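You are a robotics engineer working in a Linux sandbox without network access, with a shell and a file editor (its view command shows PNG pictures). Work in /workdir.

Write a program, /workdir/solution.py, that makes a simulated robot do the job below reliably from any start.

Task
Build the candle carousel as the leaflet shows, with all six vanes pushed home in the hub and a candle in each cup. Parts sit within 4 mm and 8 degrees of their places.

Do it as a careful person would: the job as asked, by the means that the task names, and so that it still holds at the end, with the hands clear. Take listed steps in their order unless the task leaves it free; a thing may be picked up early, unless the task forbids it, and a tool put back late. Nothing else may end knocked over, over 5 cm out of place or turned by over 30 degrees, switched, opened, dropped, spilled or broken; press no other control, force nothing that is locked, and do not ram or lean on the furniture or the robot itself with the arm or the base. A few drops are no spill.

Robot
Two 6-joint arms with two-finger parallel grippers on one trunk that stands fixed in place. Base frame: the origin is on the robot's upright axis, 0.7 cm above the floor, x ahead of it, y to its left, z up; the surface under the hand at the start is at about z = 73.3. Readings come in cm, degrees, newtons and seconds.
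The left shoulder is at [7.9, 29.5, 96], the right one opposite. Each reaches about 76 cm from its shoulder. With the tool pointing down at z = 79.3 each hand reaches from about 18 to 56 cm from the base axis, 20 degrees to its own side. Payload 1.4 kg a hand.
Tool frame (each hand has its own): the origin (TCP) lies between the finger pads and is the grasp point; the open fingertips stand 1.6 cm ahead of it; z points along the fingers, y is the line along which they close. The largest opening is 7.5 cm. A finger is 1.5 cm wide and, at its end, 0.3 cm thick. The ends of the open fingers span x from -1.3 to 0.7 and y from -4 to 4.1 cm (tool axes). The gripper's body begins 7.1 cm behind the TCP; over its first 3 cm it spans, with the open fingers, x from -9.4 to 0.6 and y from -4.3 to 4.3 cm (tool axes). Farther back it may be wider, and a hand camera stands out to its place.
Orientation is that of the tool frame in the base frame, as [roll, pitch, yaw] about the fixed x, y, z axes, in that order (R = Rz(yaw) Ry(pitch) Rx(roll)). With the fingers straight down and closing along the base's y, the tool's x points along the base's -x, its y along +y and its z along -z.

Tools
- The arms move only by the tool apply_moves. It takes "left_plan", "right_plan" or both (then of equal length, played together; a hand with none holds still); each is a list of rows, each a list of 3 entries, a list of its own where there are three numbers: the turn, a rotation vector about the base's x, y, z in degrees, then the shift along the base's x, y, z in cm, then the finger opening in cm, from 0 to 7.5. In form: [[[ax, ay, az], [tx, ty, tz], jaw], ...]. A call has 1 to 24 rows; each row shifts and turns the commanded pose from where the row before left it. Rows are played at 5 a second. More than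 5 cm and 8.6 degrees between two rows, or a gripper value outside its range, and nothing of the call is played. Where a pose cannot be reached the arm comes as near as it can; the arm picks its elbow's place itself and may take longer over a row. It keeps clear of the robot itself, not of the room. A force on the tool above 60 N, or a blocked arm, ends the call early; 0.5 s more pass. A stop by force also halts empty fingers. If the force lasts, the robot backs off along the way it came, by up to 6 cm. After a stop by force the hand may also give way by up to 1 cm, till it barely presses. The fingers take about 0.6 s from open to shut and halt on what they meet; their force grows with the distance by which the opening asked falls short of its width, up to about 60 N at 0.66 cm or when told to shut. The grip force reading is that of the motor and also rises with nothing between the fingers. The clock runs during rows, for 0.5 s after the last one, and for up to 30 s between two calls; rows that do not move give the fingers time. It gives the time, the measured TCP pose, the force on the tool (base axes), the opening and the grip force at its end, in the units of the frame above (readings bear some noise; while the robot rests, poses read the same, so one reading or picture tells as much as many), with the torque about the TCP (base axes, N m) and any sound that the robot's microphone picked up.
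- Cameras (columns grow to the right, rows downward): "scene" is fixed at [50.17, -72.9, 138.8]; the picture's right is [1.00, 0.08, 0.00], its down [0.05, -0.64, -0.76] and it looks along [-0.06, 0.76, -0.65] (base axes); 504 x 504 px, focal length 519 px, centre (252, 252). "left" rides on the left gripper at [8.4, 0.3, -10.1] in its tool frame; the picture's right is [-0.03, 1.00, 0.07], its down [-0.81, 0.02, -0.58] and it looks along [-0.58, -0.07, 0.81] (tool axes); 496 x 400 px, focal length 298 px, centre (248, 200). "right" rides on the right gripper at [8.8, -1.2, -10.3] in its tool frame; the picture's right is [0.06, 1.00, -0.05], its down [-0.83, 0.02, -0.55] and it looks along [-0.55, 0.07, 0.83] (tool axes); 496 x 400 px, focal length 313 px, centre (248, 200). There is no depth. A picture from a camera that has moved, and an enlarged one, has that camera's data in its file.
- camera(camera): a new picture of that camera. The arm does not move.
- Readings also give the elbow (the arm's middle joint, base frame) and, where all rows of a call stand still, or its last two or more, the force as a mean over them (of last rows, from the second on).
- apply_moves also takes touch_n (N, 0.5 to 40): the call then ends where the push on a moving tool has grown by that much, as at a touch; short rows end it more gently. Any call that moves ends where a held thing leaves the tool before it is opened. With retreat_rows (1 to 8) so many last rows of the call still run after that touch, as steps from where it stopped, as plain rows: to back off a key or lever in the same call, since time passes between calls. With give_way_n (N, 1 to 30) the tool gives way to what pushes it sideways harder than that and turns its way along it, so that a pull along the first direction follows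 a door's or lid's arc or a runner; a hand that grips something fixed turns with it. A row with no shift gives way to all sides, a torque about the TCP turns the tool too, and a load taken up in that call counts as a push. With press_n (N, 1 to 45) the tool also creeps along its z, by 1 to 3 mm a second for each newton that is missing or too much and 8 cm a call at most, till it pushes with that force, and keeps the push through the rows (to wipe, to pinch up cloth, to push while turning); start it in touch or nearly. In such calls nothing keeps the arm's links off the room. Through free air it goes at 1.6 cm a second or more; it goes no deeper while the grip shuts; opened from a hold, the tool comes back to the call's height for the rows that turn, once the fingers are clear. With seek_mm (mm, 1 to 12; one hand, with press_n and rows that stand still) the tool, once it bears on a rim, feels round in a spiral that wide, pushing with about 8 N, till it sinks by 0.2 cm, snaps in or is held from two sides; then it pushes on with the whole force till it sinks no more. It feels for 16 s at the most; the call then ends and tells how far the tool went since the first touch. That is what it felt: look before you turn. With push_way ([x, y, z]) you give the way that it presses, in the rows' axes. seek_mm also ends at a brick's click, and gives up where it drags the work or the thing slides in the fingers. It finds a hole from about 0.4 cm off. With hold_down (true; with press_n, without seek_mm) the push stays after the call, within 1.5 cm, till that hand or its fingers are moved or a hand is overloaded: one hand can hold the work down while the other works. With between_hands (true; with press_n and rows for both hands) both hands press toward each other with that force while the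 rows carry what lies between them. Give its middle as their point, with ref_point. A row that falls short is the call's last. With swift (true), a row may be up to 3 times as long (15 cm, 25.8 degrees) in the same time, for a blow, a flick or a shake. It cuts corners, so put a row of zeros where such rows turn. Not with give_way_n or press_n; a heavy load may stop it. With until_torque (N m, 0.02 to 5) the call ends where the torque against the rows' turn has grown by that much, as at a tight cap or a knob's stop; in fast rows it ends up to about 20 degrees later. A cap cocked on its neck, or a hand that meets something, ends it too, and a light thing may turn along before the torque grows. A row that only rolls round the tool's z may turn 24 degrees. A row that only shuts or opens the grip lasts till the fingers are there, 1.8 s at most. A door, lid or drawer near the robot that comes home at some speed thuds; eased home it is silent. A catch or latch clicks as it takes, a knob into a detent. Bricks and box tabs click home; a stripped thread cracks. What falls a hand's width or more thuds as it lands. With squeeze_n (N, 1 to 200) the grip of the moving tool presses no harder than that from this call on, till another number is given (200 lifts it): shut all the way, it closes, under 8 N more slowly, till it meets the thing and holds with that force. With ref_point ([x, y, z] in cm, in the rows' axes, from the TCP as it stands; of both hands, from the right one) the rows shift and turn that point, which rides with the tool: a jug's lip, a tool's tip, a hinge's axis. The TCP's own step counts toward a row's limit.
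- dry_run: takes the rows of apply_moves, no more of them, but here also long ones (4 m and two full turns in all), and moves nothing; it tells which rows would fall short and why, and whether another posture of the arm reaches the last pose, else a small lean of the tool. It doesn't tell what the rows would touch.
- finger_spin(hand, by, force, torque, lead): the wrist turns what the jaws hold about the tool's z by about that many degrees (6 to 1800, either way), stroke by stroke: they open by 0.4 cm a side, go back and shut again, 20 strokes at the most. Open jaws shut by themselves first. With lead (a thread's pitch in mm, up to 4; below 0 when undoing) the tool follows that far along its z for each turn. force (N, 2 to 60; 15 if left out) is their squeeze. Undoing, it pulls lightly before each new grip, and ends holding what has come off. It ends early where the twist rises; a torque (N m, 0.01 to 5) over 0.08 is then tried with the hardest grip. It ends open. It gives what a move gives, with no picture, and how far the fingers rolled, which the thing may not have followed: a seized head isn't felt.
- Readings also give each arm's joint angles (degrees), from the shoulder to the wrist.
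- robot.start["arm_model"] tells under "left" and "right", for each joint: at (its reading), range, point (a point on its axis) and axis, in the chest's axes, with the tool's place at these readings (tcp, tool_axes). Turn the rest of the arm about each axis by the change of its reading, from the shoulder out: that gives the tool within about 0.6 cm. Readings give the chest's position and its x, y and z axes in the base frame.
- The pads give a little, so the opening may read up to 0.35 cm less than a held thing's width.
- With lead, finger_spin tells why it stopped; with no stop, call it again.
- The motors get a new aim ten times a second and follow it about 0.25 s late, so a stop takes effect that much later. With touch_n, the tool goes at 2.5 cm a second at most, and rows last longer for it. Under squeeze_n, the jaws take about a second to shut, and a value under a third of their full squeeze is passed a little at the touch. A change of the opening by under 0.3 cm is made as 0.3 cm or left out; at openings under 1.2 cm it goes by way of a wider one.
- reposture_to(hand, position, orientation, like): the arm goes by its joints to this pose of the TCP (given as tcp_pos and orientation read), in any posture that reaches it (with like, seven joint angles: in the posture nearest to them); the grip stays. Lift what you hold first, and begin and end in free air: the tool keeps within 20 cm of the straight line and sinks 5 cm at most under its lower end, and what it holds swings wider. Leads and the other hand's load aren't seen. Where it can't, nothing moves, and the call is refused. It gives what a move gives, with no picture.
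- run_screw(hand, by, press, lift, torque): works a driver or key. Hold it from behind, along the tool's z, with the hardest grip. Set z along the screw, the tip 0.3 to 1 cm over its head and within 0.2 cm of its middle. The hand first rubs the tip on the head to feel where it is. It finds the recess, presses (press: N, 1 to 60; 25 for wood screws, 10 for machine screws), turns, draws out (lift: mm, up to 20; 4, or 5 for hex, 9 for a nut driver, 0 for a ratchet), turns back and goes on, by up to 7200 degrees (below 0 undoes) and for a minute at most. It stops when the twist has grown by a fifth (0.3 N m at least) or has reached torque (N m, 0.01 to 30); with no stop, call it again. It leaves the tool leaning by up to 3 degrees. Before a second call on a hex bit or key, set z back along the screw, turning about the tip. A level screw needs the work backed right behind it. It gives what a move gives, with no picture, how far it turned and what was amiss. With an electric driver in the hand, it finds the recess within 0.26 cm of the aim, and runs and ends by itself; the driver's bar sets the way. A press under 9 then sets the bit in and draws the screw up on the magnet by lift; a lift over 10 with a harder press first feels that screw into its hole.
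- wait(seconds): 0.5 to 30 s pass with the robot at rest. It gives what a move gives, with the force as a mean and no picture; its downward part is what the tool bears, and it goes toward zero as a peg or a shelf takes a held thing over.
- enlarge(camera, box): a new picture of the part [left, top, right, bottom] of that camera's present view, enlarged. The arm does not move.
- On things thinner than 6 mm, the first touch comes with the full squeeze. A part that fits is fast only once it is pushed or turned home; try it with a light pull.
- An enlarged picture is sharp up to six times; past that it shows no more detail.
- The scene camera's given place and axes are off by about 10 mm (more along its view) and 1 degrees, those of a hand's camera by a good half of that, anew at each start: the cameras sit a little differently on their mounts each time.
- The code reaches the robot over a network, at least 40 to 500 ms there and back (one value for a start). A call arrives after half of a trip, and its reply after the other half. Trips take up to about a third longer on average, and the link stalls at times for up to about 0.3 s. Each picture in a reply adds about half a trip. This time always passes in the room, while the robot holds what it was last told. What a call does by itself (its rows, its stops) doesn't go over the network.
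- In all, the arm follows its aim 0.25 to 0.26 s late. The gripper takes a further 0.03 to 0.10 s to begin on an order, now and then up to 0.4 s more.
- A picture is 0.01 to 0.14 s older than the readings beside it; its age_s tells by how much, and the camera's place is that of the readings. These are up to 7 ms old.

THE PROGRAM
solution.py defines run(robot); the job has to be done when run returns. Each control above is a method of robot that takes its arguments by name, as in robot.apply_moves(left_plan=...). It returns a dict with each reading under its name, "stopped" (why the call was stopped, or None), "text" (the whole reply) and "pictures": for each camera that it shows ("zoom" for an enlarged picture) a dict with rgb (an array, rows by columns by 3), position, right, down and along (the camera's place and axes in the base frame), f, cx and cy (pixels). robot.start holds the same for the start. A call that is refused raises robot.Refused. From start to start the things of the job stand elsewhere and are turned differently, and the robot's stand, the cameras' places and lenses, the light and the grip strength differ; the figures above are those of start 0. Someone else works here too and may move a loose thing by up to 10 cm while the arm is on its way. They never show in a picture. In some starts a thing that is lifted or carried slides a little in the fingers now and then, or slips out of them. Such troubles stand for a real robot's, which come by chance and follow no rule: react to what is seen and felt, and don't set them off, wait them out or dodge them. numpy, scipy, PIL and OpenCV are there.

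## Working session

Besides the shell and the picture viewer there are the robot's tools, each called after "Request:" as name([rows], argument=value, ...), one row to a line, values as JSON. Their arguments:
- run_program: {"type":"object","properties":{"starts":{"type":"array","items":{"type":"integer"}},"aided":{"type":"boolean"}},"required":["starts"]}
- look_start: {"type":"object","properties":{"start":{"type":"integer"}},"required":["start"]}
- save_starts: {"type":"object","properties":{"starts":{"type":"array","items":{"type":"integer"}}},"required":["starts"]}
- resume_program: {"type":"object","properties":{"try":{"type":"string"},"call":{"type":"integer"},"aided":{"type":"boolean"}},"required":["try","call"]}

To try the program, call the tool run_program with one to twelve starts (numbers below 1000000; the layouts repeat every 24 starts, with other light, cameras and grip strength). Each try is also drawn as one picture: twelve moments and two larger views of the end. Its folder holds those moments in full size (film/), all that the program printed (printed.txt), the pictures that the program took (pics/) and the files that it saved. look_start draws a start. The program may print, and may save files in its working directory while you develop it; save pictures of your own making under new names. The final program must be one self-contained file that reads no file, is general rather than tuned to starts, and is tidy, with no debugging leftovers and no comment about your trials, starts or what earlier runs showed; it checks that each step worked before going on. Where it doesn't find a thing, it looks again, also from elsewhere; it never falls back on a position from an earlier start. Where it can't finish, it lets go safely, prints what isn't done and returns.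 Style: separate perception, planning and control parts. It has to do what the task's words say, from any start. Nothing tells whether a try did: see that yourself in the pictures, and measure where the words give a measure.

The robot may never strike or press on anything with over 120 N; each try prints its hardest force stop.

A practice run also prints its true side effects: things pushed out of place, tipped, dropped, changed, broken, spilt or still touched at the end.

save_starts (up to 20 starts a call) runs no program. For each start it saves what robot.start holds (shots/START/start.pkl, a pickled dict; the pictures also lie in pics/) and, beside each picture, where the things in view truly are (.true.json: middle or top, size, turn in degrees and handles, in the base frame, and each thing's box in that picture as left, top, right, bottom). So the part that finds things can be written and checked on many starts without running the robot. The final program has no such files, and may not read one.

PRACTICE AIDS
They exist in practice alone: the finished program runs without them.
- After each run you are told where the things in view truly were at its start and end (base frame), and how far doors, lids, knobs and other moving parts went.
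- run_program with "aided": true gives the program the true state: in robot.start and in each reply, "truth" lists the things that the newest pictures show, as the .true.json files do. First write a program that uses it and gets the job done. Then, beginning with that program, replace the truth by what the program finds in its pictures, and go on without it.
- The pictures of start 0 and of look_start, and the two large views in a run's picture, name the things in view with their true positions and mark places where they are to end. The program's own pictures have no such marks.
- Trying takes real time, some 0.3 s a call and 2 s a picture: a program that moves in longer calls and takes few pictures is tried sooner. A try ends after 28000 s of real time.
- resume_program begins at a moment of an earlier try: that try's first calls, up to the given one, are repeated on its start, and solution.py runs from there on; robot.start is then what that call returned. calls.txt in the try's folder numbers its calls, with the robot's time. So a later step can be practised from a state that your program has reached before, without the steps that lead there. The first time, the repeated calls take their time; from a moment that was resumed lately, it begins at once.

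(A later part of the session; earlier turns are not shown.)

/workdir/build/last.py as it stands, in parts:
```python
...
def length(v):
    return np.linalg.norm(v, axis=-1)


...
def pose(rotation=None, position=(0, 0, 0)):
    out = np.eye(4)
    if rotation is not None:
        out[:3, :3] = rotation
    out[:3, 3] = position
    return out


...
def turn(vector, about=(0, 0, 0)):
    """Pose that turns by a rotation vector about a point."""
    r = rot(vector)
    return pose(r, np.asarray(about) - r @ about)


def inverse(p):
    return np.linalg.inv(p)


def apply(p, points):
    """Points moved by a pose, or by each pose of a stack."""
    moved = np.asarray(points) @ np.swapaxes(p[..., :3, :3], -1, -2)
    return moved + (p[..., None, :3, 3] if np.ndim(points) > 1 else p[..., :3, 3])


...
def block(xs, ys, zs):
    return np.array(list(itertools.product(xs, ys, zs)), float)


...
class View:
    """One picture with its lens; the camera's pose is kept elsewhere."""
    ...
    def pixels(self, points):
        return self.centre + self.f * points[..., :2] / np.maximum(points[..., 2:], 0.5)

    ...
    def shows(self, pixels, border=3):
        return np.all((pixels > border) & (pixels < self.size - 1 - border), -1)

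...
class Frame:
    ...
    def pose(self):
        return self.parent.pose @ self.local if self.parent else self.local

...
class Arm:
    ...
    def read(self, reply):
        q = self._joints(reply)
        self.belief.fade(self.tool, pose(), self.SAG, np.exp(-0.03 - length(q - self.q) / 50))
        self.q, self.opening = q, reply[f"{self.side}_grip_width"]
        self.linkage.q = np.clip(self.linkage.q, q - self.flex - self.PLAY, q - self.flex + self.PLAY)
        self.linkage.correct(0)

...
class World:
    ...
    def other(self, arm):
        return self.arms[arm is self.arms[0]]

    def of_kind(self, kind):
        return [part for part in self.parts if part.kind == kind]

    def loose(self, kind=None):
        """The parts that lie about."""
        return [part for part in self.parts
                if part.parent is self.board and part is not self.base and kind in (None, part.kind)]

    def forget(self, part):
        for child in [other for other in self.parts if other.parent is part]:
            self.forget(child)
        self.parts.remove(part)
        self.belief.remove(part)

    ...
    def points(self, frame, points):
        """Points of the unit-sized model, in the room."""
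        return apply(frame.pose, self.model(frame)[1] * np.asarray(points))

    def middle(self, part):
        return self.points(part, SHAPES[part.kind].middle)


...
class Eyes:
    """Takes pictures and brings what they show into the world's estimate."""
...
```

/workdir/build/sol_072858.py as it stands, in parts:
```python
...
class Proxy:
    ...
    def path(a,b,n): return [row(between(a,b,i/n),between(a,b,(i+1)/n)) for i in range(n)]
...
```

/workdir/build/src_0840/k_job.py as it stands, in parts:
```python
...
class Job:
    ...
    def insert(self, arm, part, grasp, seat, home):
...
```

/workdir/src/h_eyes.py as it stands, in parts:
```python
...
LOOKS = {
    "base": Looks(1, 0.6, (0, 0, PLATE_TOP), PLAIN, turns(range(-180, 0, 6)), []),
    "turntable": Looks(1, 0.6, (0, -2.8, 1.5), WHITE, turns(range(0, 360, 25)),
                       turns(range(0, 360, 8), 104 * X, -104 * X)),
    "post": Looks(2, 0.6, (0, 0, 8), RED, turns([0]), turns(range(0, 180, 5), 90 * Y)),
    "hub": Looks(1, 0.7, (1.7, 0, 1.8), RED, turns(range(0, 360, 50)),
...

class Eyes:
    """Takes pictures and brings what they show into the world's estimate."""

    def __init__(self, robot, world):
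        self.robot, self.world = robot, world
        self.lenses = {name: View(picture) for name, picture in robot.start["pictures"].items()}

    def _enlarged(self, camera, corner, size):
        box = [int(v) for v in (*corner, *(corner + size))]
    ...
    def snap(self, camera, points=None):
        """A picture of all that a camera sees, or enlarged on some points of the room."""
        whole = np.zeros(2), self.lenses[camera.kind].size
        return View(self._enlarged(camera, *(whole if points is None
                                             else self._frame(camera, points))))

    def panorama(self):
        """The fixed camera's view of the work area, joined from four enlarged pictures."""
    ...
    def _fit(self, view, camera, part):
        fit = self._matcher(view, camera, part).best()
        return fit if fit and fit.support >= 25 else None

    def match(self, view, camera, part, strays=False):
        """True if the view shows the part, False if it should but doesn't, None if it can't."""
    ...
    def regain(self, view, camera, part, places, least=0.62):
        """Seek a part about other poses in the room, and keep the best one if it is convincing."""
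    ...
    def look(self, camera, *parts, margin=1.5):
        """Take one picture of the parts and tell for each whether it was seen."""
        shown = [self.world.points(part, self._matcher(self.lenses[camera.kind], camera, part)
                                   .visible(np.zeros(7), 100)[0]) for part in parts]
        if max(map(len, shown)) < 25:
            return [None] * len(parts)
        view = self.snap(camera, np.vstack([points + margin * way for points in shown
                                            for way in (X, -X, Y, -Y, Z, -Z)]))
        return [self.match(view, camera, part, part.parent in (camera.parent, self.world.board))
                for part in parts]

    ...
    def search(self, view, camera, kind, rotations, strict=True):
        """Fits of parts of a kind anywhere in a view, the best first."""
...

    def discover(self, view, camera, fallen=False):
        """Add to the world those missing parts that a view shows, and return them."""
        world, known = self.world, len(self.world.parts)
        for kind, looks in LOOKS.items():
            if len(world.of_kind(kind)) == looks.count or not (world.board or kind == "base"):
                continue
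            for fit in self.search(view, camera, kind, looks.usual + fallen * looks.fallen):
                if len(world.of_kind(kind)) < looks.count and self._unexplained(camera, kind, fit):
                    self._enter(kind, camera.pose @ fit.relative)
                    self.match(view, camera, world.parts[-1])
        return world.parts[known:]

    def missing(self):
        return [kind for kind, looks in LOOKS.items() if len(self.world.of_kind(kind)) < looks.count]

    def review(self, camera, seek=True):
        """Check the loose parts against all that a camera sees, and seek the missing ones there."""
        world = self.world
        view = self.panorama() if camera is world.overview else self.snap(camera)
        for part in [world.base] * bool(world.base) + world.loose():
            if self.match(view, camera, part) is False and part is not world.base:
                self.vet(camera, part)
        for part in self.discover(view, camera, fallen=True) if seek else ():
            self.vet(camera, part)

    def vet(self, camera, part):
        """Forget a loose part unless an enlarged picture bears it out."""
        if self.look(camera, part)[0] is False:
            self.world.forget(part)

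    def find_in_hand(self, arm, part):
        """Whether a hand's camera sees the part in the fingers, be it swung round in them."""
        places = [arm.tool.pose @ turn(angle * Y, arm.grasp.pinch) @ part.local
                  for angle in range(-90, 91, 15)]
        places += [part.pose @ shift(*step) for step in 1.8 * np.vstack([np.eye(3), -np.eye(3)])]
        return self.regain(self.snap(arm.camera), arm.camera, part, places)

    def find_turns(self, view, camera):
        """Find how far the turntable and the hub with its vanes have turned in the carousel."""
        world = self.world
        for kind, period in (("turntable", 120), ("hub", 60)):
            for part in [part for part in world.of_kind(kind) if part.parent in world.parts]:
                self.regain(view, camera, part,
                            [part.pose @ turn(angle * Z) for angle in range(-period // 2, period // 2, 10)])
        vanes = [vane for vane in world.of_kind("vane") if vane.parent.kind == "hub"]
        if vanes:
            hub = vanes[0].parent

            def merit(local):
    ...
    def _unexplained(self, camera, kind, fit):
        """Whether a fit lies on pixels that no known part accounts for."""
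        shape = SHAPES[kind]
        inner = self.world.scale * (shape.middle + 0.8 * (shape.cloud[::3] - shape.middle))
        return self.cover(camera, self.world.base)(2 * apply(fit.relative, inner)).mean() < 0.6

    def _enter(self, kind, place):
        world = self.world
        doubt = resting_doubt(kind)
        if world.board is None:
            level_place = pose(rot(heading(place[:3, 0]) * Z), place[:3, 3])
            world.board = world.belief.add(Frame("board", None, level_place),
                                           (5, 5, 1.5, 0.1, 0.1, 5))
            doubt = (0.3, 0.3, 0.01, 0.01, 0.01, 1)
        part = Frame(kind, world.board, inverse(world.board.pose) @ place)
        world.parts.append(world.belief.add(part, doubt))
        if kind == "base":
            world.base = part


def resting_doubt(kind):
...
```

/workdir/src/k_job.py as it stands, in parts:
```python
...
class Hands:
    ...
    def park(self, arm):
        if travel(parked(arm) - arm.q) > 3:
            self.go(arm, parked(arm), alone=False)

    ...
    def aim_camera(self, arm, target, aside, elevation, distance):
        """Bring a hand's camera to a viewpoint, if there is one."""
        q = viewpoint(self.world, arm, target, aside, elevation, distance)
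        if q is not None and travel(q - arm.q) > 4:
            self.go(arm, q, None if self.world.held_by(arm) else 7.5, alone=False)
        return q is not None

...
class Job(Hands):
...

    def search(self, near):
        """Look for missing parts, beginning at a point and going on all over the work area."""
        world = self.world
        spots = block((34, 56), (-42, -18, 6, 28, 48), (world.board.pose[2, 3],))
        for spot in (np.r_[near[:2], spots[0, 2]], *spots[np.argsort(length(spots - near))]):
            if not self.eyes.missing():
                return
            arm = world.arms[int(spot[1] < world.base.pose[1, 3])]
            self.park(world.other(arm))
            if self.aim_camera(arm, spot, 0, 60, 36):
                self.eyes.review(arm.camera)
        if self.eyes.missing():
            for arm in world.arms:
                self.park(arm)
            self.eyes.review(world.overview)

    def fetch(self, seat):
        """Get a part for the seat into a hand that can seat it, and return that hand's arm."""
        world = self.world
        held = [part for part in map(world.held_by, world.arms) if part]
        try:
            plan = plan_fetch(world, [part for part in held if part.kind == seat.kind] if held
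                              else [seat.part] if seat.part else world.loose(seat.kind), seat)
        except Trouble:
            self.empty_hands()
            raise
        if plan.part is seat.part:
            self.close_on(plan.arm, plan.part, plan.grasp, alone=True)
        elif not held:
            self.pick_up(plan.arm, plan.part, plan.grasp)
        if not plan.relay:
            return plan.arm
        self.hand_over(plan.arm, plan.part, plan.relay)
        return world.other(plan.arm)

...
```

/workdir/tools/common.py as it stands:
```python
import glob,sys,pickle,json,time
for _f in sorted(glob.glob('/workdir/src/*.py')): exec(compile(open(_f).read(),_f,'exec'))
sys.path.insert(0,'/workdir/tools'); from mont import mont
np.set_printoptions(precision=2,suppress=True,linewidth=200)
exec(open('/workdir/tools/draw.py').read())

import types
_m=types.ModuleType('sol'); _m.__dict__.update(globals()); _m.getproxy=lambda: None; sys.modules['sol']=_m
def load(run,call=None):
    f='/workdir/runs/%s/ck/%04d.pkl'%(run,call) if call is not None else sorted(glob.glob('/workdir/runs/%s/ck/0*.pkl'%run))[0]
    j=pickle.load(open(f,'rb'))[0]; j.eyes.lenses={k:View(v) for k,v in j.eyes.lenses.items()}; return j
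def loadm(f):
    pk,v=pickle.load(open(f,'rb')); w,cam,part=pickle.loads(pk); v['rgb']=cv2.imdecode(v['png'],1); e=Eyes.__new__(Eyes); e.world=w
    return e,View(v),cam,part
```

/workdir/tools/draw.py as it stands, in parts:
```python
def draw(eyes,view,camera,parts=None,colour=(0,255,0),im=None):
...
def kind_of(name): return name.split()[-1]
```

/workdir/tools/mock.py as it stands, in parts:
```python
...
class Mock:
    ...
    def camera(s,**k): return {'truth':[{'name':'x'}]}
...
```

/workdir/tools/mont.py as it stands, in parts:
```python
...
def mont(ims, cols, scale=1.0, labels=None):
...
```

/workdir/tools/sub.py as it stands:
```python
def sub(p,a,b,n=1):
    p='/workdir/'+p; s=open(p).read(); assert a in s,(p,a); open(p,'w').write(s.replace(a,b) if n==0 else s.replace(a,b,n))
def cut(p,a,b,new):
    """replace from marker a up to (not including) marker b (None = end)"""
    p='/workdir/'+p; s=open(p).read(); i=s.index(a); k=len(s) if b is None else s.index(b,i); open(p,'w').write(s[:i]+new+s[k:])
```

```bash
cd /workdir; cat tools/draw.py tools/mont.py; ls runs/027_start0/ck runs/027_start4/ck runs/027_start5/ck runs/027_start10/ck runs/027_start11/ck | grep -v "^m0"; grep -h "candle" runs/027_start{0,5,10,11}/log.txt | awk '$1<=22 || $1>=56' | cut -c1-120 | head -90
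```

```text
def draw(eyes,view,camera,parts=None,colour=(0,255,0),im=None):
    w=eyes.world
    if im is None: im=np.ascontiguousarray(view.rgb[:,:,::-1])
    for p in (w.parts if parts is None else parts):
        sh,sc=(SHAPES[p.kind],w.scale) if p.kind!='tool' else (hand_shape([a for a in w.arms if a.tool is p][0].opening),1)
        m=Matcher(view,sh,inverse(camera.pose)@p.pose,sc,np.eye(7),eyes.cover(camera,p) if p.kind!='tool' else None)
        o=m.visible(np.zeros(7),250)
        if len(o[0]):
            for u,v in np.round(m.trace(np.zeros(7),o)[0]).astype(int): im[v,u]=colour
    return im
def kind_of(name): return name.split()[-1]
import sys, cv2, numpy as np
def mont(ims, cols, scale=1.0, labels=None):
    h=max(i.shape[0] for i in ims); w=max(i.shape[1] for i in ims)
    rows=(len(ims)+cols-1)//cols
    o=np.zeros((rows*h,cols*w,3),np.uint8)
    for k,i in enumerate(ims):
        i=i.copy()
        if labels: cv2.putText(i,str(labels[k]),(4,16),0,0.55,(0,255,255),2)
        o[k//cols*h:k//cols*h+i.shape[0],k%cols*w:k%cols*w+i.shape[1]]=i
    if scale!=1: o=cv2.resize(o,None,fx=scale,fy=scale,interpolation=cv2.INTER_AREA if scale<1 else cv2.INTER_CUBIC)
    return o
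if __name__=='__main__':
    out,cols,scale=sys.argv[1],int(sys.argv[2]),float(sys.argv[3])
    fs=sys.argv[4:]
    cv2.imwrite(out,mont([cv2.imread(f) for f in fs],cols,scale,['/'.join(f.split('/')[1:]).replace('pics/','')[-30:] for f in fs]))
runs/027_start0/ck:
0070.pkl
disc0016.pkl
disc0056.pkl
disc0061.pkl
disc0064.pkl
disc0069.pkl

runs/027_start10/ck:
0060.pkl
disc0016.pkl
disc0055.pkl
disc0057.pkl
disc0059.pkl

runs/027_start11/ck:
0057.pkl
disc0016.pkl
disc0056.pkl

runs/027_start4/ck:
0094.pkl
disc0016.pkl
disc0056.pkl
disc0058.pkl
disc0060.pkl
disc0066.pkl
disc0068.pkl
disc0073.pkl
disc0075.pkl
disc0080.pkl
disc0082.pkl
disc0086.pkl
disc0088.pkl
disc0093.pkl

runs/027_start5/ck:
0069.pkl
disc0016.pkl
disc0055.pkl
disc0057.pkl
disc0059.pkl
disc0065.pkl
disc0068.pkl
16 177s     see scene candle True q0.98 n100 s0 [-0.    0.01 -0.02 -0.36  0.02  0.03]
16 177s     see scene candle True q0.95 n100 s1 [-0.    0.04 -0.12 -1.56 -0.14 -0.07]
16 177s     see scene candle True q0.95 n102 s1 [-0.   -0.03  0.15  1.5  -0.14  0.27]
16 177s     see scene candle True q0.90 n98 s0 [-0.   -0.01  0.03 -0.02  0.02  0.01]
61 268s     see right candle True q1.00 n99 s1 [ 0.01 -0.02  0.03 -0.01  0.26 -0.04]
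61 268s     see right candle True q1.00 n99 s2 [ 0.02 -0.02  0.04  0.03  1.31 -0.5 ]
61 268s     see right candle True q1.00 n98 s1 [ 0.01 -0.01  0.03 -0.01  0.36 -0.07]
64 273s     see right candle True q0.91 n101 s2 [-0.03  0.   -0.02 -0.06 -0.38  0.31]
64 273s     see right candle True q0.99 n100 s0 [ 0.    0.01 -0.01 -0.1  -0.13  0.21]
64 273s     see right candle True q1.00 n101 s3 [ 0.02 -0.    0.03  0.05 -0.49  0.35]
69 286s     see left candle True q0.99 n98 s2 [ 0.02  0.01 -0.03  0.01  0.17  0.51]
69 286s     see left candle True q1.00 n47 s2 [-0.04  0.01  0.01  0.02 -0.42  0.87]
69 286s     see left candle True q1.00 n98 s6 [-0.07  0.02 -0.01 -0.07  0.53 -0.35]
16 89s     see scene candle True q1.00 n98 s0 [ 0.01  0.   -0.05  0.03 -0.02 -0.01]
16 89s     see scene candle True q0.99 n98 s0 [ 0.    0.01 -0.04  0.1  -0.03  0.  ]
16 90s     see scene candle True q0.97 n60 s0 [ 0.   -0.    0.   -0.02  0.04 -0.01]
16 90s discover scene 15 missing ['candle']
57 203s     see left candle True q0.95 n103 s0 [ 0.01  0.02 -0.02 -0.02  0.03  0.06]
57 208s discover left 15 missing ['candle']
59 213s     see left candle True q1.00 n98 s2 [-0.03  0.04 -0.   -0.11  0.08 -0.01]
59 213s     see left candle None q1.00 n21 s0 [ 0.01 -0.02  0.02  0.01 -0.02 -0.06]
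59 220s     see left candle True q0.98 n37 s0 [-0.11  0.01 -0.11  0.38 -0.27 -0.62]
60 221s     regain left candle False from 0.33 
60 221s     see left candle False q0.36 n41 s1 [-0.02 -0.05 -0.01  0.68 -0.47 -0.92]
60 221s   FORGET candle [50.8  29.4  76.64]
65 235s     see right candle True q0.90 n74 s2 [-0.31 -0.28  0.74 -0.11  0.46  0.29]
66 237s     regain right candle False from 0.35 
66 237s     see right candle False q0.48 n75 s33 [-0.36 -0.26  1.07  0.76 -1.31 -0.36]
66 237s   FORGET candle [ 53.51 -31.85  74.34]
68 241s     see right candle True q1.00 n73 s1 [-0.01  0.01  0.    0.04 -0.16  0.25]
68 244s     see right candle True q0.91 n73 s0 [ 0.05 -0.04 -0.26 -0.28  1.19  0.06]
69 246s     regain right candle False from 0.60 
69 246s     see right candle True q0.62 n72 s7 [ 0.16 -0.03 -0.7  -0.51  3.1   0.17]
16 122s     see scene candle True q1.00 n98 s0 [ 0.   -0.   -0.03  0.06 -0.04 -0.02]
16 122s     see scene candle True q1.00 n98 s0 [ 0.01 -0.   -0.03  0.03 -0.03  0.02]
16 122s     see scene candle True q1.00 n98 s0 [ 0.   -0.   -0.03  0.03 -0.01 -0.  ]
16 122s discover scene 15 missing ['candle']
57 214s     see left candle True q1.00 n78 s5 [-0.01  0.07 -0.13  0.04  0.23 -0.12]
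57 215s discover left 15 missing ['candle']
59 219s     see left candle True q1.00 n77 s4 [ 0.01  0.03 -0.06  0.25 -0.11  0.47]
59 221s     see left candle True q0.93 n70 s0 [-0.07  0.02  0.12 -0.36 -0.5  -0.13]
60 223s     regain left candle False from 0.73 
60 223s     see left candle True q0.85 n78 s28 [-0.37  0.08  0.92 -2.08 -4.47 -1.65]
16 122s     see scene candle True q1.00 n98 s0 [ 0.    0.01 -0.05  0.11  0.    0.04]
16 123s     see scene candle True q0.99 n98 s0 [ 0.01  0.01 -0.05  0.08 -0.04  0.03]
16 123s     see scene candle True q1.00 n100 s0 [ 0.02 -0.07  0.26 -0.77 -0.89 -0.24]
16 123s discover scene 15 missing ['candle']
56 226s     see left candle True q1.00 n98 s5 [ 0.01  0.03 -0.05  0.47  0.17  0.53]
56 227s     see left candle True q0.88 n59 s0 [-0.13  0.05 -0.18  0.03  0.07 -0.02]
57 229s     regain left candle False from 0.51 
57 229s     see left candle True q0.52 n62 s3 [-0.42  0.19 -0.56 -0.81 -0.91 -0.7 ]
```

```bash
cd /workdir; cat >> tools/common.py <<'E'
def loadd(f):
    w,v,cam,a,k=pickle.load(open(f,'rb')); e=Eyes.__new__(Eyes); e.world=w
    return e,View(v),cam
E
cat > /tmp/a.py <<'E'
exec(open('/workdir/tools/common.py').read())
ims=[];lab=[]
for s,n in ((0,16),(4,16),(5,16),(10,16),(11,16)):
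    e,v,cam=loadd('/workdir/runs/027_start%d/ck/disc%04d.pkl'%(s,n))
    j=load('027_start%d'%s); im=draw(j.eyes,v,j.world.overview)
    pts=np.array([j.world.middle(p) for p in j.world.parts if p.kind in('post','hub','turntable')]); c=v.pixels(apply(inverse(j.world.overview.pose),pts)).mean(0).astype(int)
    x,y=np.clip(c-(200,130),0,(1008-400,1008-300)); ims.append(im[y:y+300,x:x+400]); lab.append(s)
cv2.imwrite('/workdir/v/a.png',mont(ims,3,1.3,lab))
E
timeout 200 python /tmp/a.py; python tools/mont.py v/b.png 4 0.8 runs/027_start5/o/00{59,60,68,69}_*.jpg runs/027_start10/o/00{57,59,60}_*.jpg runs/027_start11/o/00{56,57}_*.jpg runs/027_start4/o/00{66,68,82}_*.jpg
```

```text
(no output)
```

View /workdir/v/a.png

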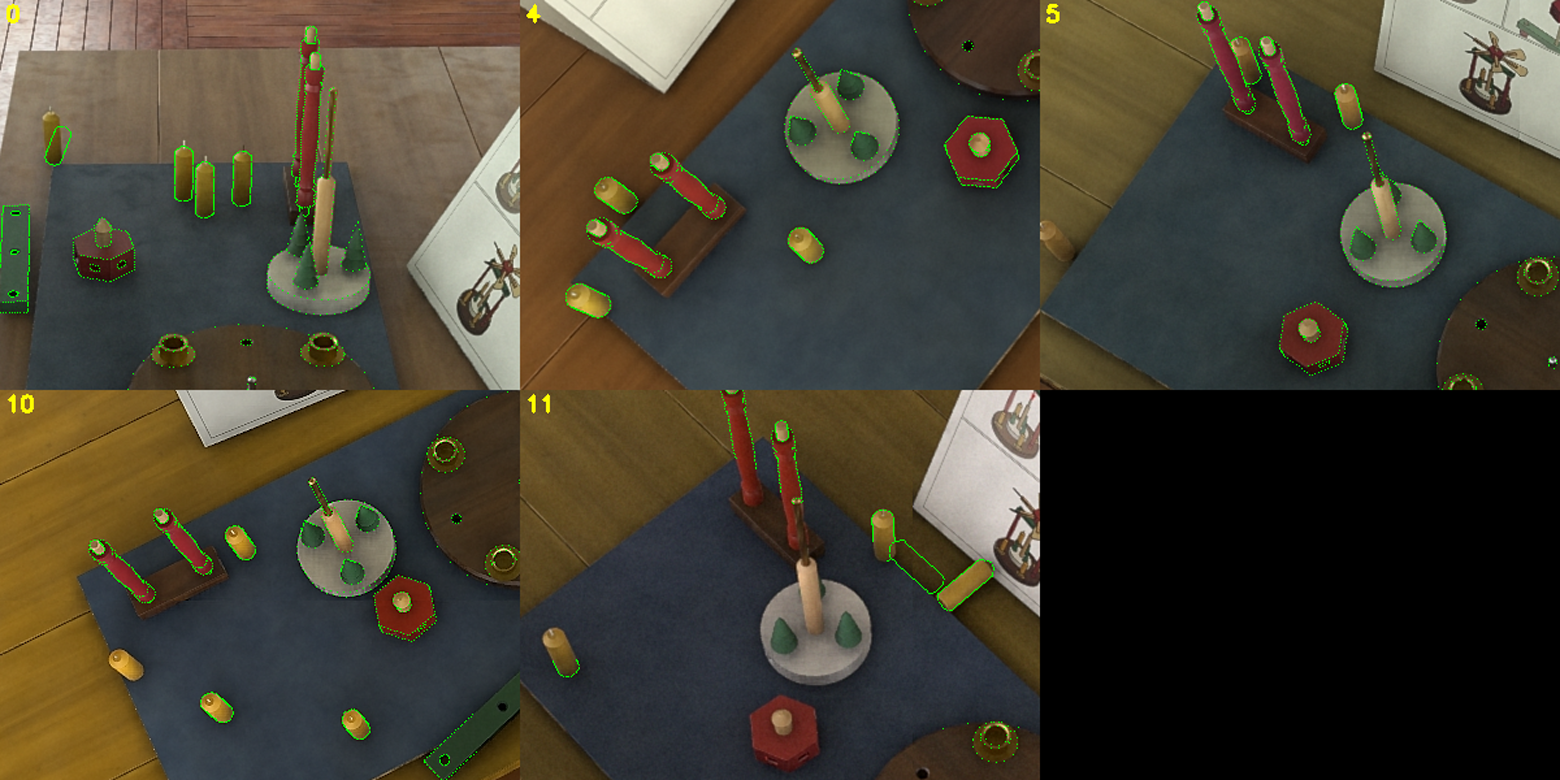

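View /workdir/v/b.png

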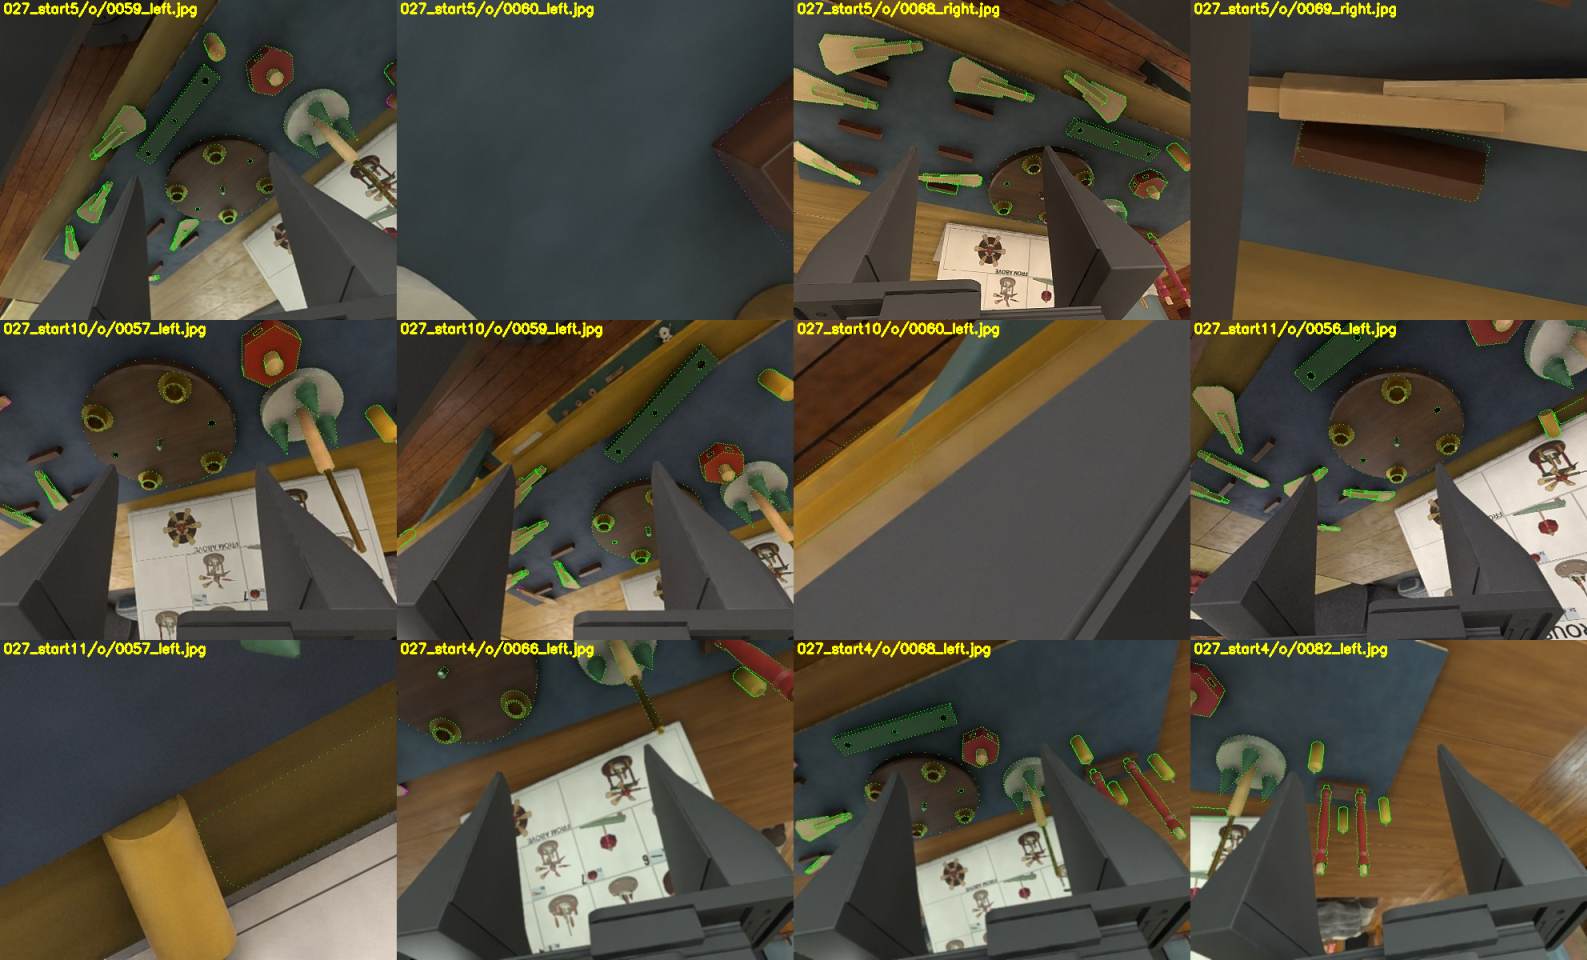

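Request:
save_starts(starts=[24,25,26,27,28,29,32,35,48,52,59,83,107,131,1000,1001,1002,1003,1004,1005])

```text
shots/24: start.pkl, pics/000_scene.true.json, pics/000_right.true.json, pics/000_left.true.json
shots/25: start.pkl, pics/000_scene.true.json, pics/000_right.true.json, pics/000_left.true.json
shots/26: start.pkl, pics/000_scene.true.json, pics/000_right.true.json, pics/000_left.true.json
shots/27: start.pkl, pics/000_scene.true.json, pics/000_right.true.json, pics/000_left.true.json
shots/28: start.pkl, pics/000_scene.true.json, pics/000_right.true.json, pics/000_left.true.json
shots/29: start.pkl, pics/000_scene.true.json, pics/000_right.true.json, pics/000_left.true.json
shots/32: start.pkl, pics/000_scene.true.json, pics/000_right.true.json, pics/000_left.true.json
shots/35: start.pkl, pics/000_scene.true.json, pics/000_right.true.json, pics/000_left.true.json
shots/48: start.pkl, pics/000_scene.true.json, pics/000_right.true.json, pics/000_left.true.json
shots/52: start.pkl, pics/000_scene.true.json, pics/000_right.true.json, pics/000_left.true.json
shots/59: start.pkl, pics/000_scene.true.json, pics/000_right.true.json, pics/000_left.true.json
shots/83: start.pkl, pics/000_scene.true.json, pics/000_right.true.json, pics/000_left.true.json
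shots/107: start.pkl, pics/000_scene.true.json, pics/000_right.true.json, pics/000_left.true.json
shots/131: start.pkl, pics/000_scene.true.json, pics/000_right.true.json, pics/000_left.true.json
shots/1000: start.pkl, pics/000_scene.true.json, pics/000_right.true.json, pics/000_left.true.json
shots/1001: start.pkl, pics/000_scene.true.json, pics/000_right.true.json, pics/000_left.true.json
shots/1002: start.pkl, pics/000_scene.true.json, pics/000_right.true.json, pics/000_left.true.json
shots/1003: start.pkl, pics/000_scene.true.json, pics/000_right.true.json, pics/000_left.true.json
shots/1004: start.pkl, pics/000_scene.true.json, pics/000_right.true.json, pics/000_left.true.json
shots/1005: start.pkl, pics/000_scene.true.json, pics/000_right.true.json, pics/000_left.true.json
```

```bash
cd /workdir; cat tools/tab.py; ls shots/0 shots/0/pics; python - <<'E'
import json,glob
d=json.load(open(glob.glob('/workdir/shots/11/pics/*scene*.true.json')[0]))
print(type(d)); 
L=d if isinstance(d,list) else d.get('things',d)
for x in L[:1]+L[-6:]: print(x)
E
```

```text
import json,glob,pickle,sys
for s in map(int,sys.argv[1:]):
    th={}
    for f in glob.glob(f'shots/{s}/pics/*.true.json'):
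        for t in json.load(open(f))['things']:
            th[(t['name'],tuple(t['centre']))]=t
    d=pickle.load(open(f'shots/{s}/start.pkl','rb'))
    p=d['pictures']
    print('==',s,'cam',p['scene']['position'].round(0),p['scene']['f'],p['left']['f'],p['right']['f'])
    out={}
    for (n,c),t in th.items():
        n=n.split()[-1]
        out.setdefault(n+str(max(t['size'])),[]).append('%.0f,%.0f'%c[:2]+(' y%d'%t['yaw'] if n in('vane','bridge','board') else '')+(' t%d'%t['tilt'] if t['tilt'] else '')+(' z%.1f'%t['foot_top_z'][0] if n=='hub' else ''))
    print('  '+' | '.join(k+' '+'; '.join(v) for k,v in out.items()))
shots/0:
pics
start.pkl

shots/0/pics:
000_left.json
000_left.png
000_left.true.json
000_right.json
000_right.png
000_right.true.json
000_scene.json
000_scene.png
000_scene.true.json
<class 'dict'>
{'name': 'carousel turntable', 'centre': [52.9, 22.1, 84.7], 'size': [8.8, 8.8, 18.6], 'yaw': -155.0, 'tilt': 0, 'foot_top_z': [75.4, 94.0], 'box': [194, 92, 236, 165]}
{'name': 'carousel vane', 'centre': [39.5, -25.7, 76.0], 'size': [11.1, 3.8, 2.1], 'yaw': -3.0, 'tilt': 14, 'foot_top_z': [74.5, 77.5], 'box': [300, 336, 352, 381]}
{'name': 'carousel vane', 'centre': [61.2, -32.8, 76.0], 'size': [11.1, 3.8, 2.1], 'yaw': 31.0, 'tilt': 12, 'foot_top_z': [74.6, 77.4], 'box': [427, 283, 450, 342]}
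{'name': 'carousel candle', 'centre': [65.2, 17.7, 75.7], 'size': [1.7, 1.7, 5.3], 'yaw': 106.0, 'tilt': 84, 'foot_top_z': [74.3, 77.1], 'box': [261, 116, 283, 136]}
{'name': 'carousel candle', 'centre': [33.0, 41.1, 77.2], 'size': [1.7, 1.7, 5.3], 'yaw': 60.0, 'tilt': 0, 'foot_top_z': [74.6, 79.8], 'box': [76, 128, 91, 147]}
{'name': 'carousel candle', 'centre': [36.0, 33.1, 78.1], 'size': [1.7, 1.7, 5.3], 'yaw': -71.0, 'tilt': 0, 'foot_top_z': [75.4, 80.7], 'box': [110, 143, 124, 161]}
{'name': 'carousel candle', 'centre': [62.2, 24.5, 78.1], 'size': [1.7, 1.7, 5.3], 'yaw': 40.0, 'tilt': 0, 'foot_top_z': [75.4, 80.7], 'box': [237, 97, 245, 117]}
```

```bash
cd /workdir; python tools/tab.py 0 24 48 11 35 59 83 4 28 | cut -c1-520
```

```text
== 0 cam [ 50. -73. 139.] 519.4 297.5 312.8
  turntable18.0 55,24 | post15.5 53,41; 54,36 | bridge15.9 29,28 y99 | hub5.6 37,26 z74.1 | vane10.8 33,-6 y84 t47; 40,-15 y5 t14; 57,-10 y-85; 40,-35 y87 t13; 50,-24 y-85; 61,-29 y148 t14 | candle5.1 48,38; 43,39; 29,46; 45,36 | board77.8 47,7 y-85
== 24 cam [ 16.  -1. 180.] 396.0 297.7 303.2
  turntable18.0 55,24 | post15.5 53,41; 54,36 | bridge15.9 29,28 y97 | hub5.6 37,26 z74.1 | vane10.8 32,-6 y88 t42; 40,-15 y5 t14; 57,-10 y-85; 40,-34 y86 t13; 50,-24 y-85; 61,-29 y148 t14 | candle5.1 48,38; 43,39; 29,46; 45,36
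== 48 cam [ 18.  14. 181.] 439.1 303.5 329.9
  turntable18.0 55,24 | post15.5 53,41; 54,36 | bridge15.9 29,28 y98 | hub5.6 37,26 z74.1 | vane10.8 32,-6 y89 t40; 40,-15 y5 t14; 57,-10 y-85; 40,-35 y87 t13; 50,-24 y-85; 61,-29 y148 t14 | candle5.1 48,38; 43,39; 29,46; 45,36
== 11 cam [ 21. -29. 178.] 548.4 295.1 329.8
  turntable18.6 53,22 | post16.0 57,35; 57,29 | bridge16.5 38,5 y85 | hub5.7 45,16 z75.4 | vane11.1 34,-17 y131 t13; 49,-18 y-88; 59,-14 y15 t28; 37,-36 y179 t12; 40,-26 y-3 t14; 61,-33 y31 t12 | candle5.3 65,18 t84; 33,41; 36,33; 62,24
== 35 cam [ 22.  34. 178.] 529.0 334.0 285.6
  turntable18.6 53,22 | post16.0 57,35; 57,29 | bridge16.5 38,5 y85 | hub5.7 45,16 z75.4 | vane11.1 34,-17 y131 t13; 49,-18 y-88; 59,-14 y15 t28; 37,-36 y179 t12; 40,-26 y-4 t14; 61,-33 y31 t12 | candle5.3 65,18 t84; 33,41; 36,33; 62,24
== 59 cam [ 18.  26. 179.] 492.0 280.0 268.4
  turntable18.6 53,22 | post16.0 57,35; 57,29 | bridge16.5 38,5 y85 | hub5.7 45,16 z75.4 | vane11.1 34,-17 y129 t12; 49,-18 y-88; 59,-14 y15 t28; 37,-36 y179 t12; 40,-26 y-4 t14; 61,-33 y31 t12 | candle5.3 65,18 t84; 33,41; 36,33; 62,24
== 83 cam [ 13. -18. 179.] 479.6 316.0 265.8
  turntable18.6 53,22 | post16.0 57,35; 57,29 | bridge16.5 38,5 y85 | hub5.7 45,16 z75.4 | vane11.1 34,-17 y131 t13; 49,-18 y-88; 59,-14 y15 t28; 37,-36 y180 t12; 40,-26 y-3 t14; 61,-33 y31 t12 | candle5.3 65,18 t84; 33,41; 36,33; 62,24
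== 4 cam [ 13.  39. 175.] 493.7 312.8 329.9
  turntable18.4 48,32 | post15.8 49,49; 50,44 | bridge16.3 33,16 y91 | hub5.7 38,26 z74.4 | vane11.0 31,-5 y72 t8; 46,-4 y-84; 58,-5 y-18 t45; 38,-24 y36 t14; 47,-18 y-84; 59,-16 y112 t8 | candle5.2 51,54; 56,48; 24,40; 42,40 | board79.7 44,14 y-84
== 28 cam [  8.  15. 182.] 416.6 267.8 299.0
  turntable18.4 48,32 | post15.8 49,49; 50,44 | bridge16.3 33,16 y91 | hub5.7 38,26 z74.4 | vane11.0 31,-5 y72 t8; 46,-4 y-84; 58,-5 y-18 t44; 38,-24 y36 t14; 47,-18 y-84; 59,-16 y112 t8 | candle5.2 51,54; 56,48; 24,40; 42,40
```

```bash
cd /workdir; for k in base turntable post hub bridge vane candle; do echo $k $(cat runs/027_start*/log.txt | awk -v k=$k '$1>16 && $1<=32 && $3=="see" && $4=="scene" && $5==k {print substr($7,2)}' | sort | head -14 | tr '\n' ' '); done; python tools/mont.py v/b.png 4 0.8 runs/027_start4/o/00{16,56,58,60,73,75,80,86,88,93}_*.jpg; python - <<'E'
import cv2,glob,sys
sys.path.insert(0,'/workdir/tools'); from mont import mont
fs=[glob.glob('/workdir/runs/027_start4/o/00%d_*.jpg'%n)[0] for n in (16,56,58,60,73,75,80,86)]
cv2.imwrite('/workdir/v/b.png',mont([cv2.resize(cv2.imread(f),(400,320),interpolation=cv2.INTER_AREA) for f in fs],4,1,[f[-14:] for f in fs]))
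E
grep glide runs/027_start4/log.txt | tail -18 | cut -c1-100
```

```text
base 0.84 0.84 0.85 0.87 0.87 0.88 0.88 0.90 0.90 0.91 0.93 0.98
turntable 0.87 0.91 0.91 0.93 0.94 0.94 0.94 0.95 0.95 0.96 0.97 0.97
post 0.76 0.79 0.82 0.85 0.87 0.88 0.89 0.90 0.90 0.91 0.91 0.91 0.91 0.91
hub 0.92 0.92 0.95 0.95 0.95 0.96 0.97 0.98 0.98 0.98 0.98 0.99
bridge 0.81 0.92 0.95 0.96 0.97 0.98 0.98 0.98 0.99 0.99 1.00 1.00
vane 0.81 0.82 0.84 0.86 0.86 0.87 0.88 0.88 0.89 0.89 0.89 0.89 0.89 0.89
candle 0.11 0.81 0.93 0.98 0.98 0.98 0.98 0.98 0.98 0.99 0.99 0.99 0.99 1.00
53 216s    glide right 1 [ 42.06 -10.29  94.89] q [ 20.  19.  92.  50.  33. -54.] err [-0.07 -0.04 -
54 219s    glide left 1 [ 25.13  55.02 106.17] q [51. -0. 88. 68. -1.  1.] err [ 0.08 -0.44 -0.09 -0
55 222s    glide right 1 [36.91  4.72 96.31] q [48. 40. 54. 69.  2.  4.] err [ 0.19  0.31 -0.3  -0.0
57 228s    glide right 1 [45.09 -1.23 96.34] q [36. 47. 41. 74.  2.  4.] err [ 0.26  0.01  0.31 -0.3
59 234s    glide right 1 [27.8  -0.93 97.88] q [53. 25. 74. 75.  2.  4.] err [ 0.06 -0.24 -0.03 -0.5
63 247s    glide right 1 [ 25.25 -54.96 105.94] q [-52.  -1.  88.  68.   0.  -2.] err [ 0.05  0.09  
65 252s    glide left 1 [46.45 27.15 97.27] q [-3. 38. 56. 81. -2. -2.] err [ 0.03 -0.01  0.51 -0.39
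67 257s    glide left 1 [24.61 27.44 97.18] q [ -6. -14. 118.  69.  -2.  -3.] err [ 0.23  0.03  0.25
70 265s    glide left 1 [ 25.07  55.1  106.21] q [51. -0. 88. 68. -0.  1.] err [ 0.18 -0.44  0.11 -0
72 270s    glide right 1 [ 43.22 -20.44  96.05] q [14. 19. 86. 58.  2.  4.] err [-0.01 -0.14 -0.11  
74 275s    glide right 1 [ 25.38 -21.16  98.21] q [ 24. -10. 112.  70.   1.   4.] err [-0.05  0.72 -
78 285s    glide right 1 [ 25.35 -55.06 105.78] q [-51.   0.  88.  68.   0.  -2.] err [-0.05 -0.71  
79 288s    glide left 1 [43.81 42.49 95.2 ] q [18. 24. 82. 58. -2. -2.] err [-0.1   0.31 -0.34  0.22
81 293s    glide left 1 [26.66 41.81 97.14] q [ 30.  -2. 108.  68.  -1.  -4.] err [ 0.09 -0.    0.08
84 298s    glide left 1 [ 24.92  55.22 106.26] q [52. -0. 88. 68. -0.  1.] err [-0.02 -0.34  0.21  0
85 301s    glide right 1 [ 43.33 -38.46  96.08] q [-13.  20.  85.  58.   2.   4.] err [ 0.12  0.06 -
87 306s    glide right 1 [ 25.94 -37.92  98.17] q [-22.  -8. 111.  69.   1.   5.] err [ 0.11  0.45 -
89 312s    glide right 1 [ 25.14 -54.77 105.77] q [-51.  -0.  88.  68.   0.  -1.] err [-0.15 -0.41 -
```

View /workdir/v/b.png

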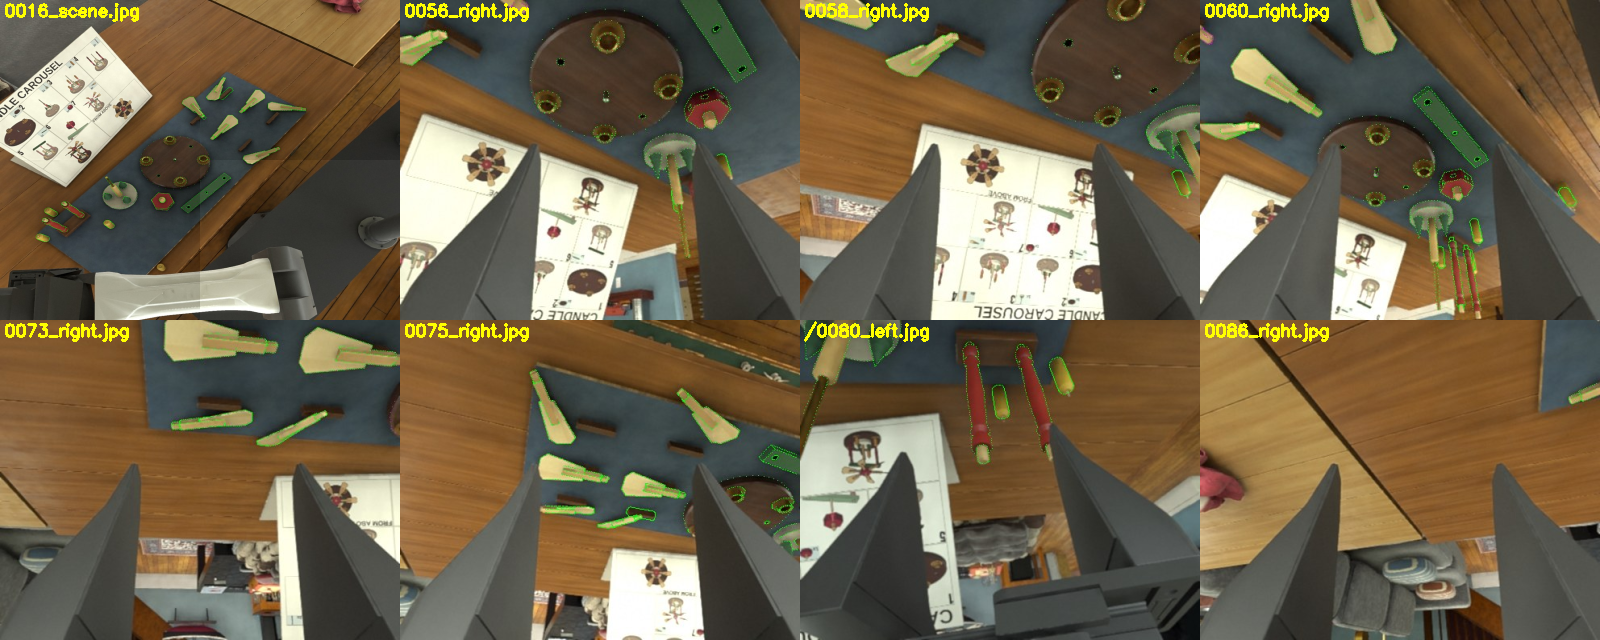

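```bash
cd /workdir; python - <<'E'
exec(open('tools/sub.py').read())
cut('src/h_eyes.py','    def discover(','    def find_in_hand(','''    def missing(self):
        return [kind for kind, looks in LOOKS.items() if len(self.world.of_kind(kind)) < looks.count]

    def discover(self, view, camera):
        """Add to the world those missing parts that a view shows."""
        world = self.world
        for fallen, (kind, looks) in itertools.product((False, True), LOOKS.items()):
            if kind not in self.missing() or not (world.board or kind == "base"):
                continue
            for fit in self.search(view, camera, kind, looks.fallen if fallen else looks.usual):
                if kind in self.missing() and self._unexplained(camera, kind, fit):
                    part = self._enter(kind, camera.pose @ fit.relative)
                    self.match(view, camera, part)
                    self.vet(camera, part)

    def review(self, camera, seek=True):
        """Check the loose parts against all that a camera sees, and seek the missing ones there."""
        world = self.world
        view = self.panorama() if camera is world.overview else self.snap(camera)
        for part in world.of_kind("base") + world.loose():
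            if self.match(view, camera, part) is False:
                self.vet(camera, part)
        if seek:
            self.discover(view, camera)

    def vet(self, camera, part):
        """Forget a loose part unless an enlarged picture bears it out, one way round or the other."""
        world, middle = self.world, self.world.middle(part)
        view = self.snap(camera, surroundings(world.points(part, SHAPES[part.kind].corners), 1.5))
        if part is world.base:
            self.match(view, camera, part)
        elif not self.regain(view, camera, part, [part.pose, turn(180 * Z, middle) @ part.pose],
                             LOOKS[part.kind].least):
            world.forget(part)

''')
sub('src/h_eyes.py','''        view = self.snap(camera, np.vstack([points + margin * way for points in shown
                                            for way in (X, -X, Y, -Y, Z, -Z)]))
''','''        view = self.snap(camera, surroundings(np.vstack(shown), margin))
''')
sub('src/h_eyes.py','''class Eyes:''','''def surroundings(points, margin):
    return np.vstack([points + margin * way for way in (X, -X, Y, -Y, Z, -Z)])


class Eyes:''')
sub('src/h_eyes.py','''        if kind == "base":
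            world.base = part
''','''        if kind == "base":
            world.base = part
        return part
''')
cut('src/k_job.py','    def search(self, near):','    def fetch(','''    def search(self, near):
        """Look for missing parts, beginning at a point and going on all over the work area."""
        world = self.world
        spots = block((29, 52), (-42, -18, 6, 28, 48), (world.board.pose[2, 3],))
        spots = [np.r_[near[:2], spots[0, 2]], *spots[np.argsort(length(spots - near))]]
        for count, spot in enumerate(spots):
            if count % 4 == 0 and self.eyes.missing():
                self.eyes.review(world.overview)
            if not self.eyes.missing():
                return
            arm = world.arms[int(spot[1] < world.base.pose[1, 3])]
            self.park(world.other(arm))
            if self.aim_camera(arm, spot, 0, 65, 36):
                self.eyes.review(arm.camera)

''')
E
cat > /tmp/a.py <<'E'
exec(open('/workdir/tools/common.py').read())
import re
def truth(s):
    th={}
    for f in glob.glob(f'/workdir/shots/{s}/pics/*.true.json'):
        for t in json.load(open(f))['things']: th[tuple(t['centre'])]=kind_of(t['name'])
    return th
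for s in (0,4,5,10,11):
  T=truth(s)
  for f in sorted(glob.glob('/workdir/runs/027_start%d/ck/disc*.pkl'%s)):
    e,v,cam=loadd(f); out=[]
    def vet(c,p):
        m=e.world.middle(p); d=min([length(np.array(c)-m) for c,k in T.items() if k==p.kind] or [0])
        if p.kind in('candle','post') or d>2.5: out.append('%s%s%s q%.2f'%(p.kind[:2],' lying'*bool(p.pose[2,2]<.5),' BAD'*bool(d>2.5),e._fit(v,cam,p).quality if e._fit(v,cam,p) else 0))
        if d>2.5: e.world.forget(p)
    e.vet=vet; t=time.time(); e.discover(v,cam); print(s,f[-8:-4],cam.kind,'%.1fs'%(time.time()-t),e.missing(),out)
E
timeout 500 python /tmp/a.py
```

```text
0 0016 scene 16.6s ['post', 'hub', 'candle'] ['po BAD q0.83', 'hu BAD q0.94', 'hu BAD q0.94', 'hu BAD q0.95', 'ca q1.00', 'ca BAD q0.98', 'ca BAD q0.98', 'ca BAD q0.98', 'ca BAD q1.00', 'ca BAD q1.00', 'ca BAD q0.95', 'po lying BAD q0.66', 'po lying BAD q0.66', 'po lying BAD q0.65', 'po lying BAD q0.64', 'po lying BAD q0.64', 'ca lying BAD q0.92', 'ca lying BAD q0.92', 'ca lying BAD q0.92', 'ca lying BAD q0.90', 'ca lying BAD q0.90', 'ca lying BAD q0.90', 'ca lying BAD q0.89', 'ca lying BAD q0.89']
0 0056 left 0.1s ['post'] []
0 0061 right 1.4s ['post'] ['po lying BAD q0.69', 'po lying BAD q0.00', 'po lying BAD q0.69', 'po lying BAD q0.70', 'po lying BAD q0.69', 'po lying BAD q0.00', 'po lying BAD q0.00']
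0 0064 right 0.8s ['post'] []
0 0069 left 0.1s [] ['po q0.90']
4 0016 scene 13.8s ['candle'] ['po q0.89', 'po q0.89', 'ca q1.00', 'ca q1.00', 'ca q0.97', 'ca lying BAD q0.96', 'ca lying BAD q0.95', 'ca lying BAD q0.87', 'ca lying BAD q0.88']
4 0056 right 1.7s ['candle'] []
4 0058 right 1.6s ['candle'] []
4 0060 right 0.3s [] ['ca q0.93']
4 0066 left 1.3s ['candle'] []
4 0068 left 1.4s ['candle'] []
4 0073 right 1.3s ['candle'] []
4 0075 right 2.0s ['candle'] ['ca lying BAD q0.86', 'ca lying BAD q0.97', 'ca lying BAD q0.85']
4 0080 left 1.2s ['candle'] []
4 0082 left 1.1s ['candle'] ['ca lying BAD q0.92', 'ca lying BAD q0.92']
4 0086 right 1.2s ['candle'] []
4 0088 right 1.8s ['candle'] ['ca BAD q0.94']
4 0093 scene 3.9s ['candle'] ['ca lying BAD q0.96', 'ca lying BAD q0.94', 'ca lying BAD q0.88']
5 0016 scene 14.3s ['vane', 'candle'] ['po q0.92', 'po q0.92', 'va BAD q0.94', 'va BAD q0.91', 'va BAD q0.70', 'ca q1.00', 'ca q0.99', 'ca q0.97']
5 0055 left 1.5s ['candle'] []
5 0057 left 1.3s ['candle'] []
5 0059 left 1.8s ['candle'] ['ca lying BAD q0.97']
5 0065 right 1.6s ['candle'] ['ca lying BAD q0.90']
5 0068 right 2.3s ['candle'] ['ca BAD q0.89', 'ca lying BAD q0.91', 'ca lying BAD q0.90', 'ca lying BAD q0.98']
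10 0016 scene 12.5s ['candle'] ['po q0.91', 'po q0.91', 'va BAD q0.94', 'va BAD q0.94', 'va BAD q0.93', 'va BAD q0.94', 'va BAD q0.90', 'va BAD q0.84', 'va BAD q0.86', 'va BAD q0.80', 'va BAD q0.77', 'ca q1.00', 'ca q1.00', 'ca q1.00']
10 0055 left 1.4s ['candle'] []
10 0057 left 1.3s ['candle'] []
10 0059 left 2.1s ['candle'] ['ca lying BAD q0.93', 'ca lying BAD q0.93', 'ca lying BAD q0.93', 'ca lying BAD q0.95', 'ca lying BAD q0.93', 'ca lying BAD q0.95']
11 0016 scene 16.0s ['vane', 'candle'] ['po q0.89', 'po q0.85', 'va BAD q0.88', 'va BAD q0.88', 'va BAD q0.88', 'ca q1.00', 'ca q0.99', 'ca lying q0.99']
11 0056 left 1.6s ['candle'] ['ca lying BAD q0.77']
```

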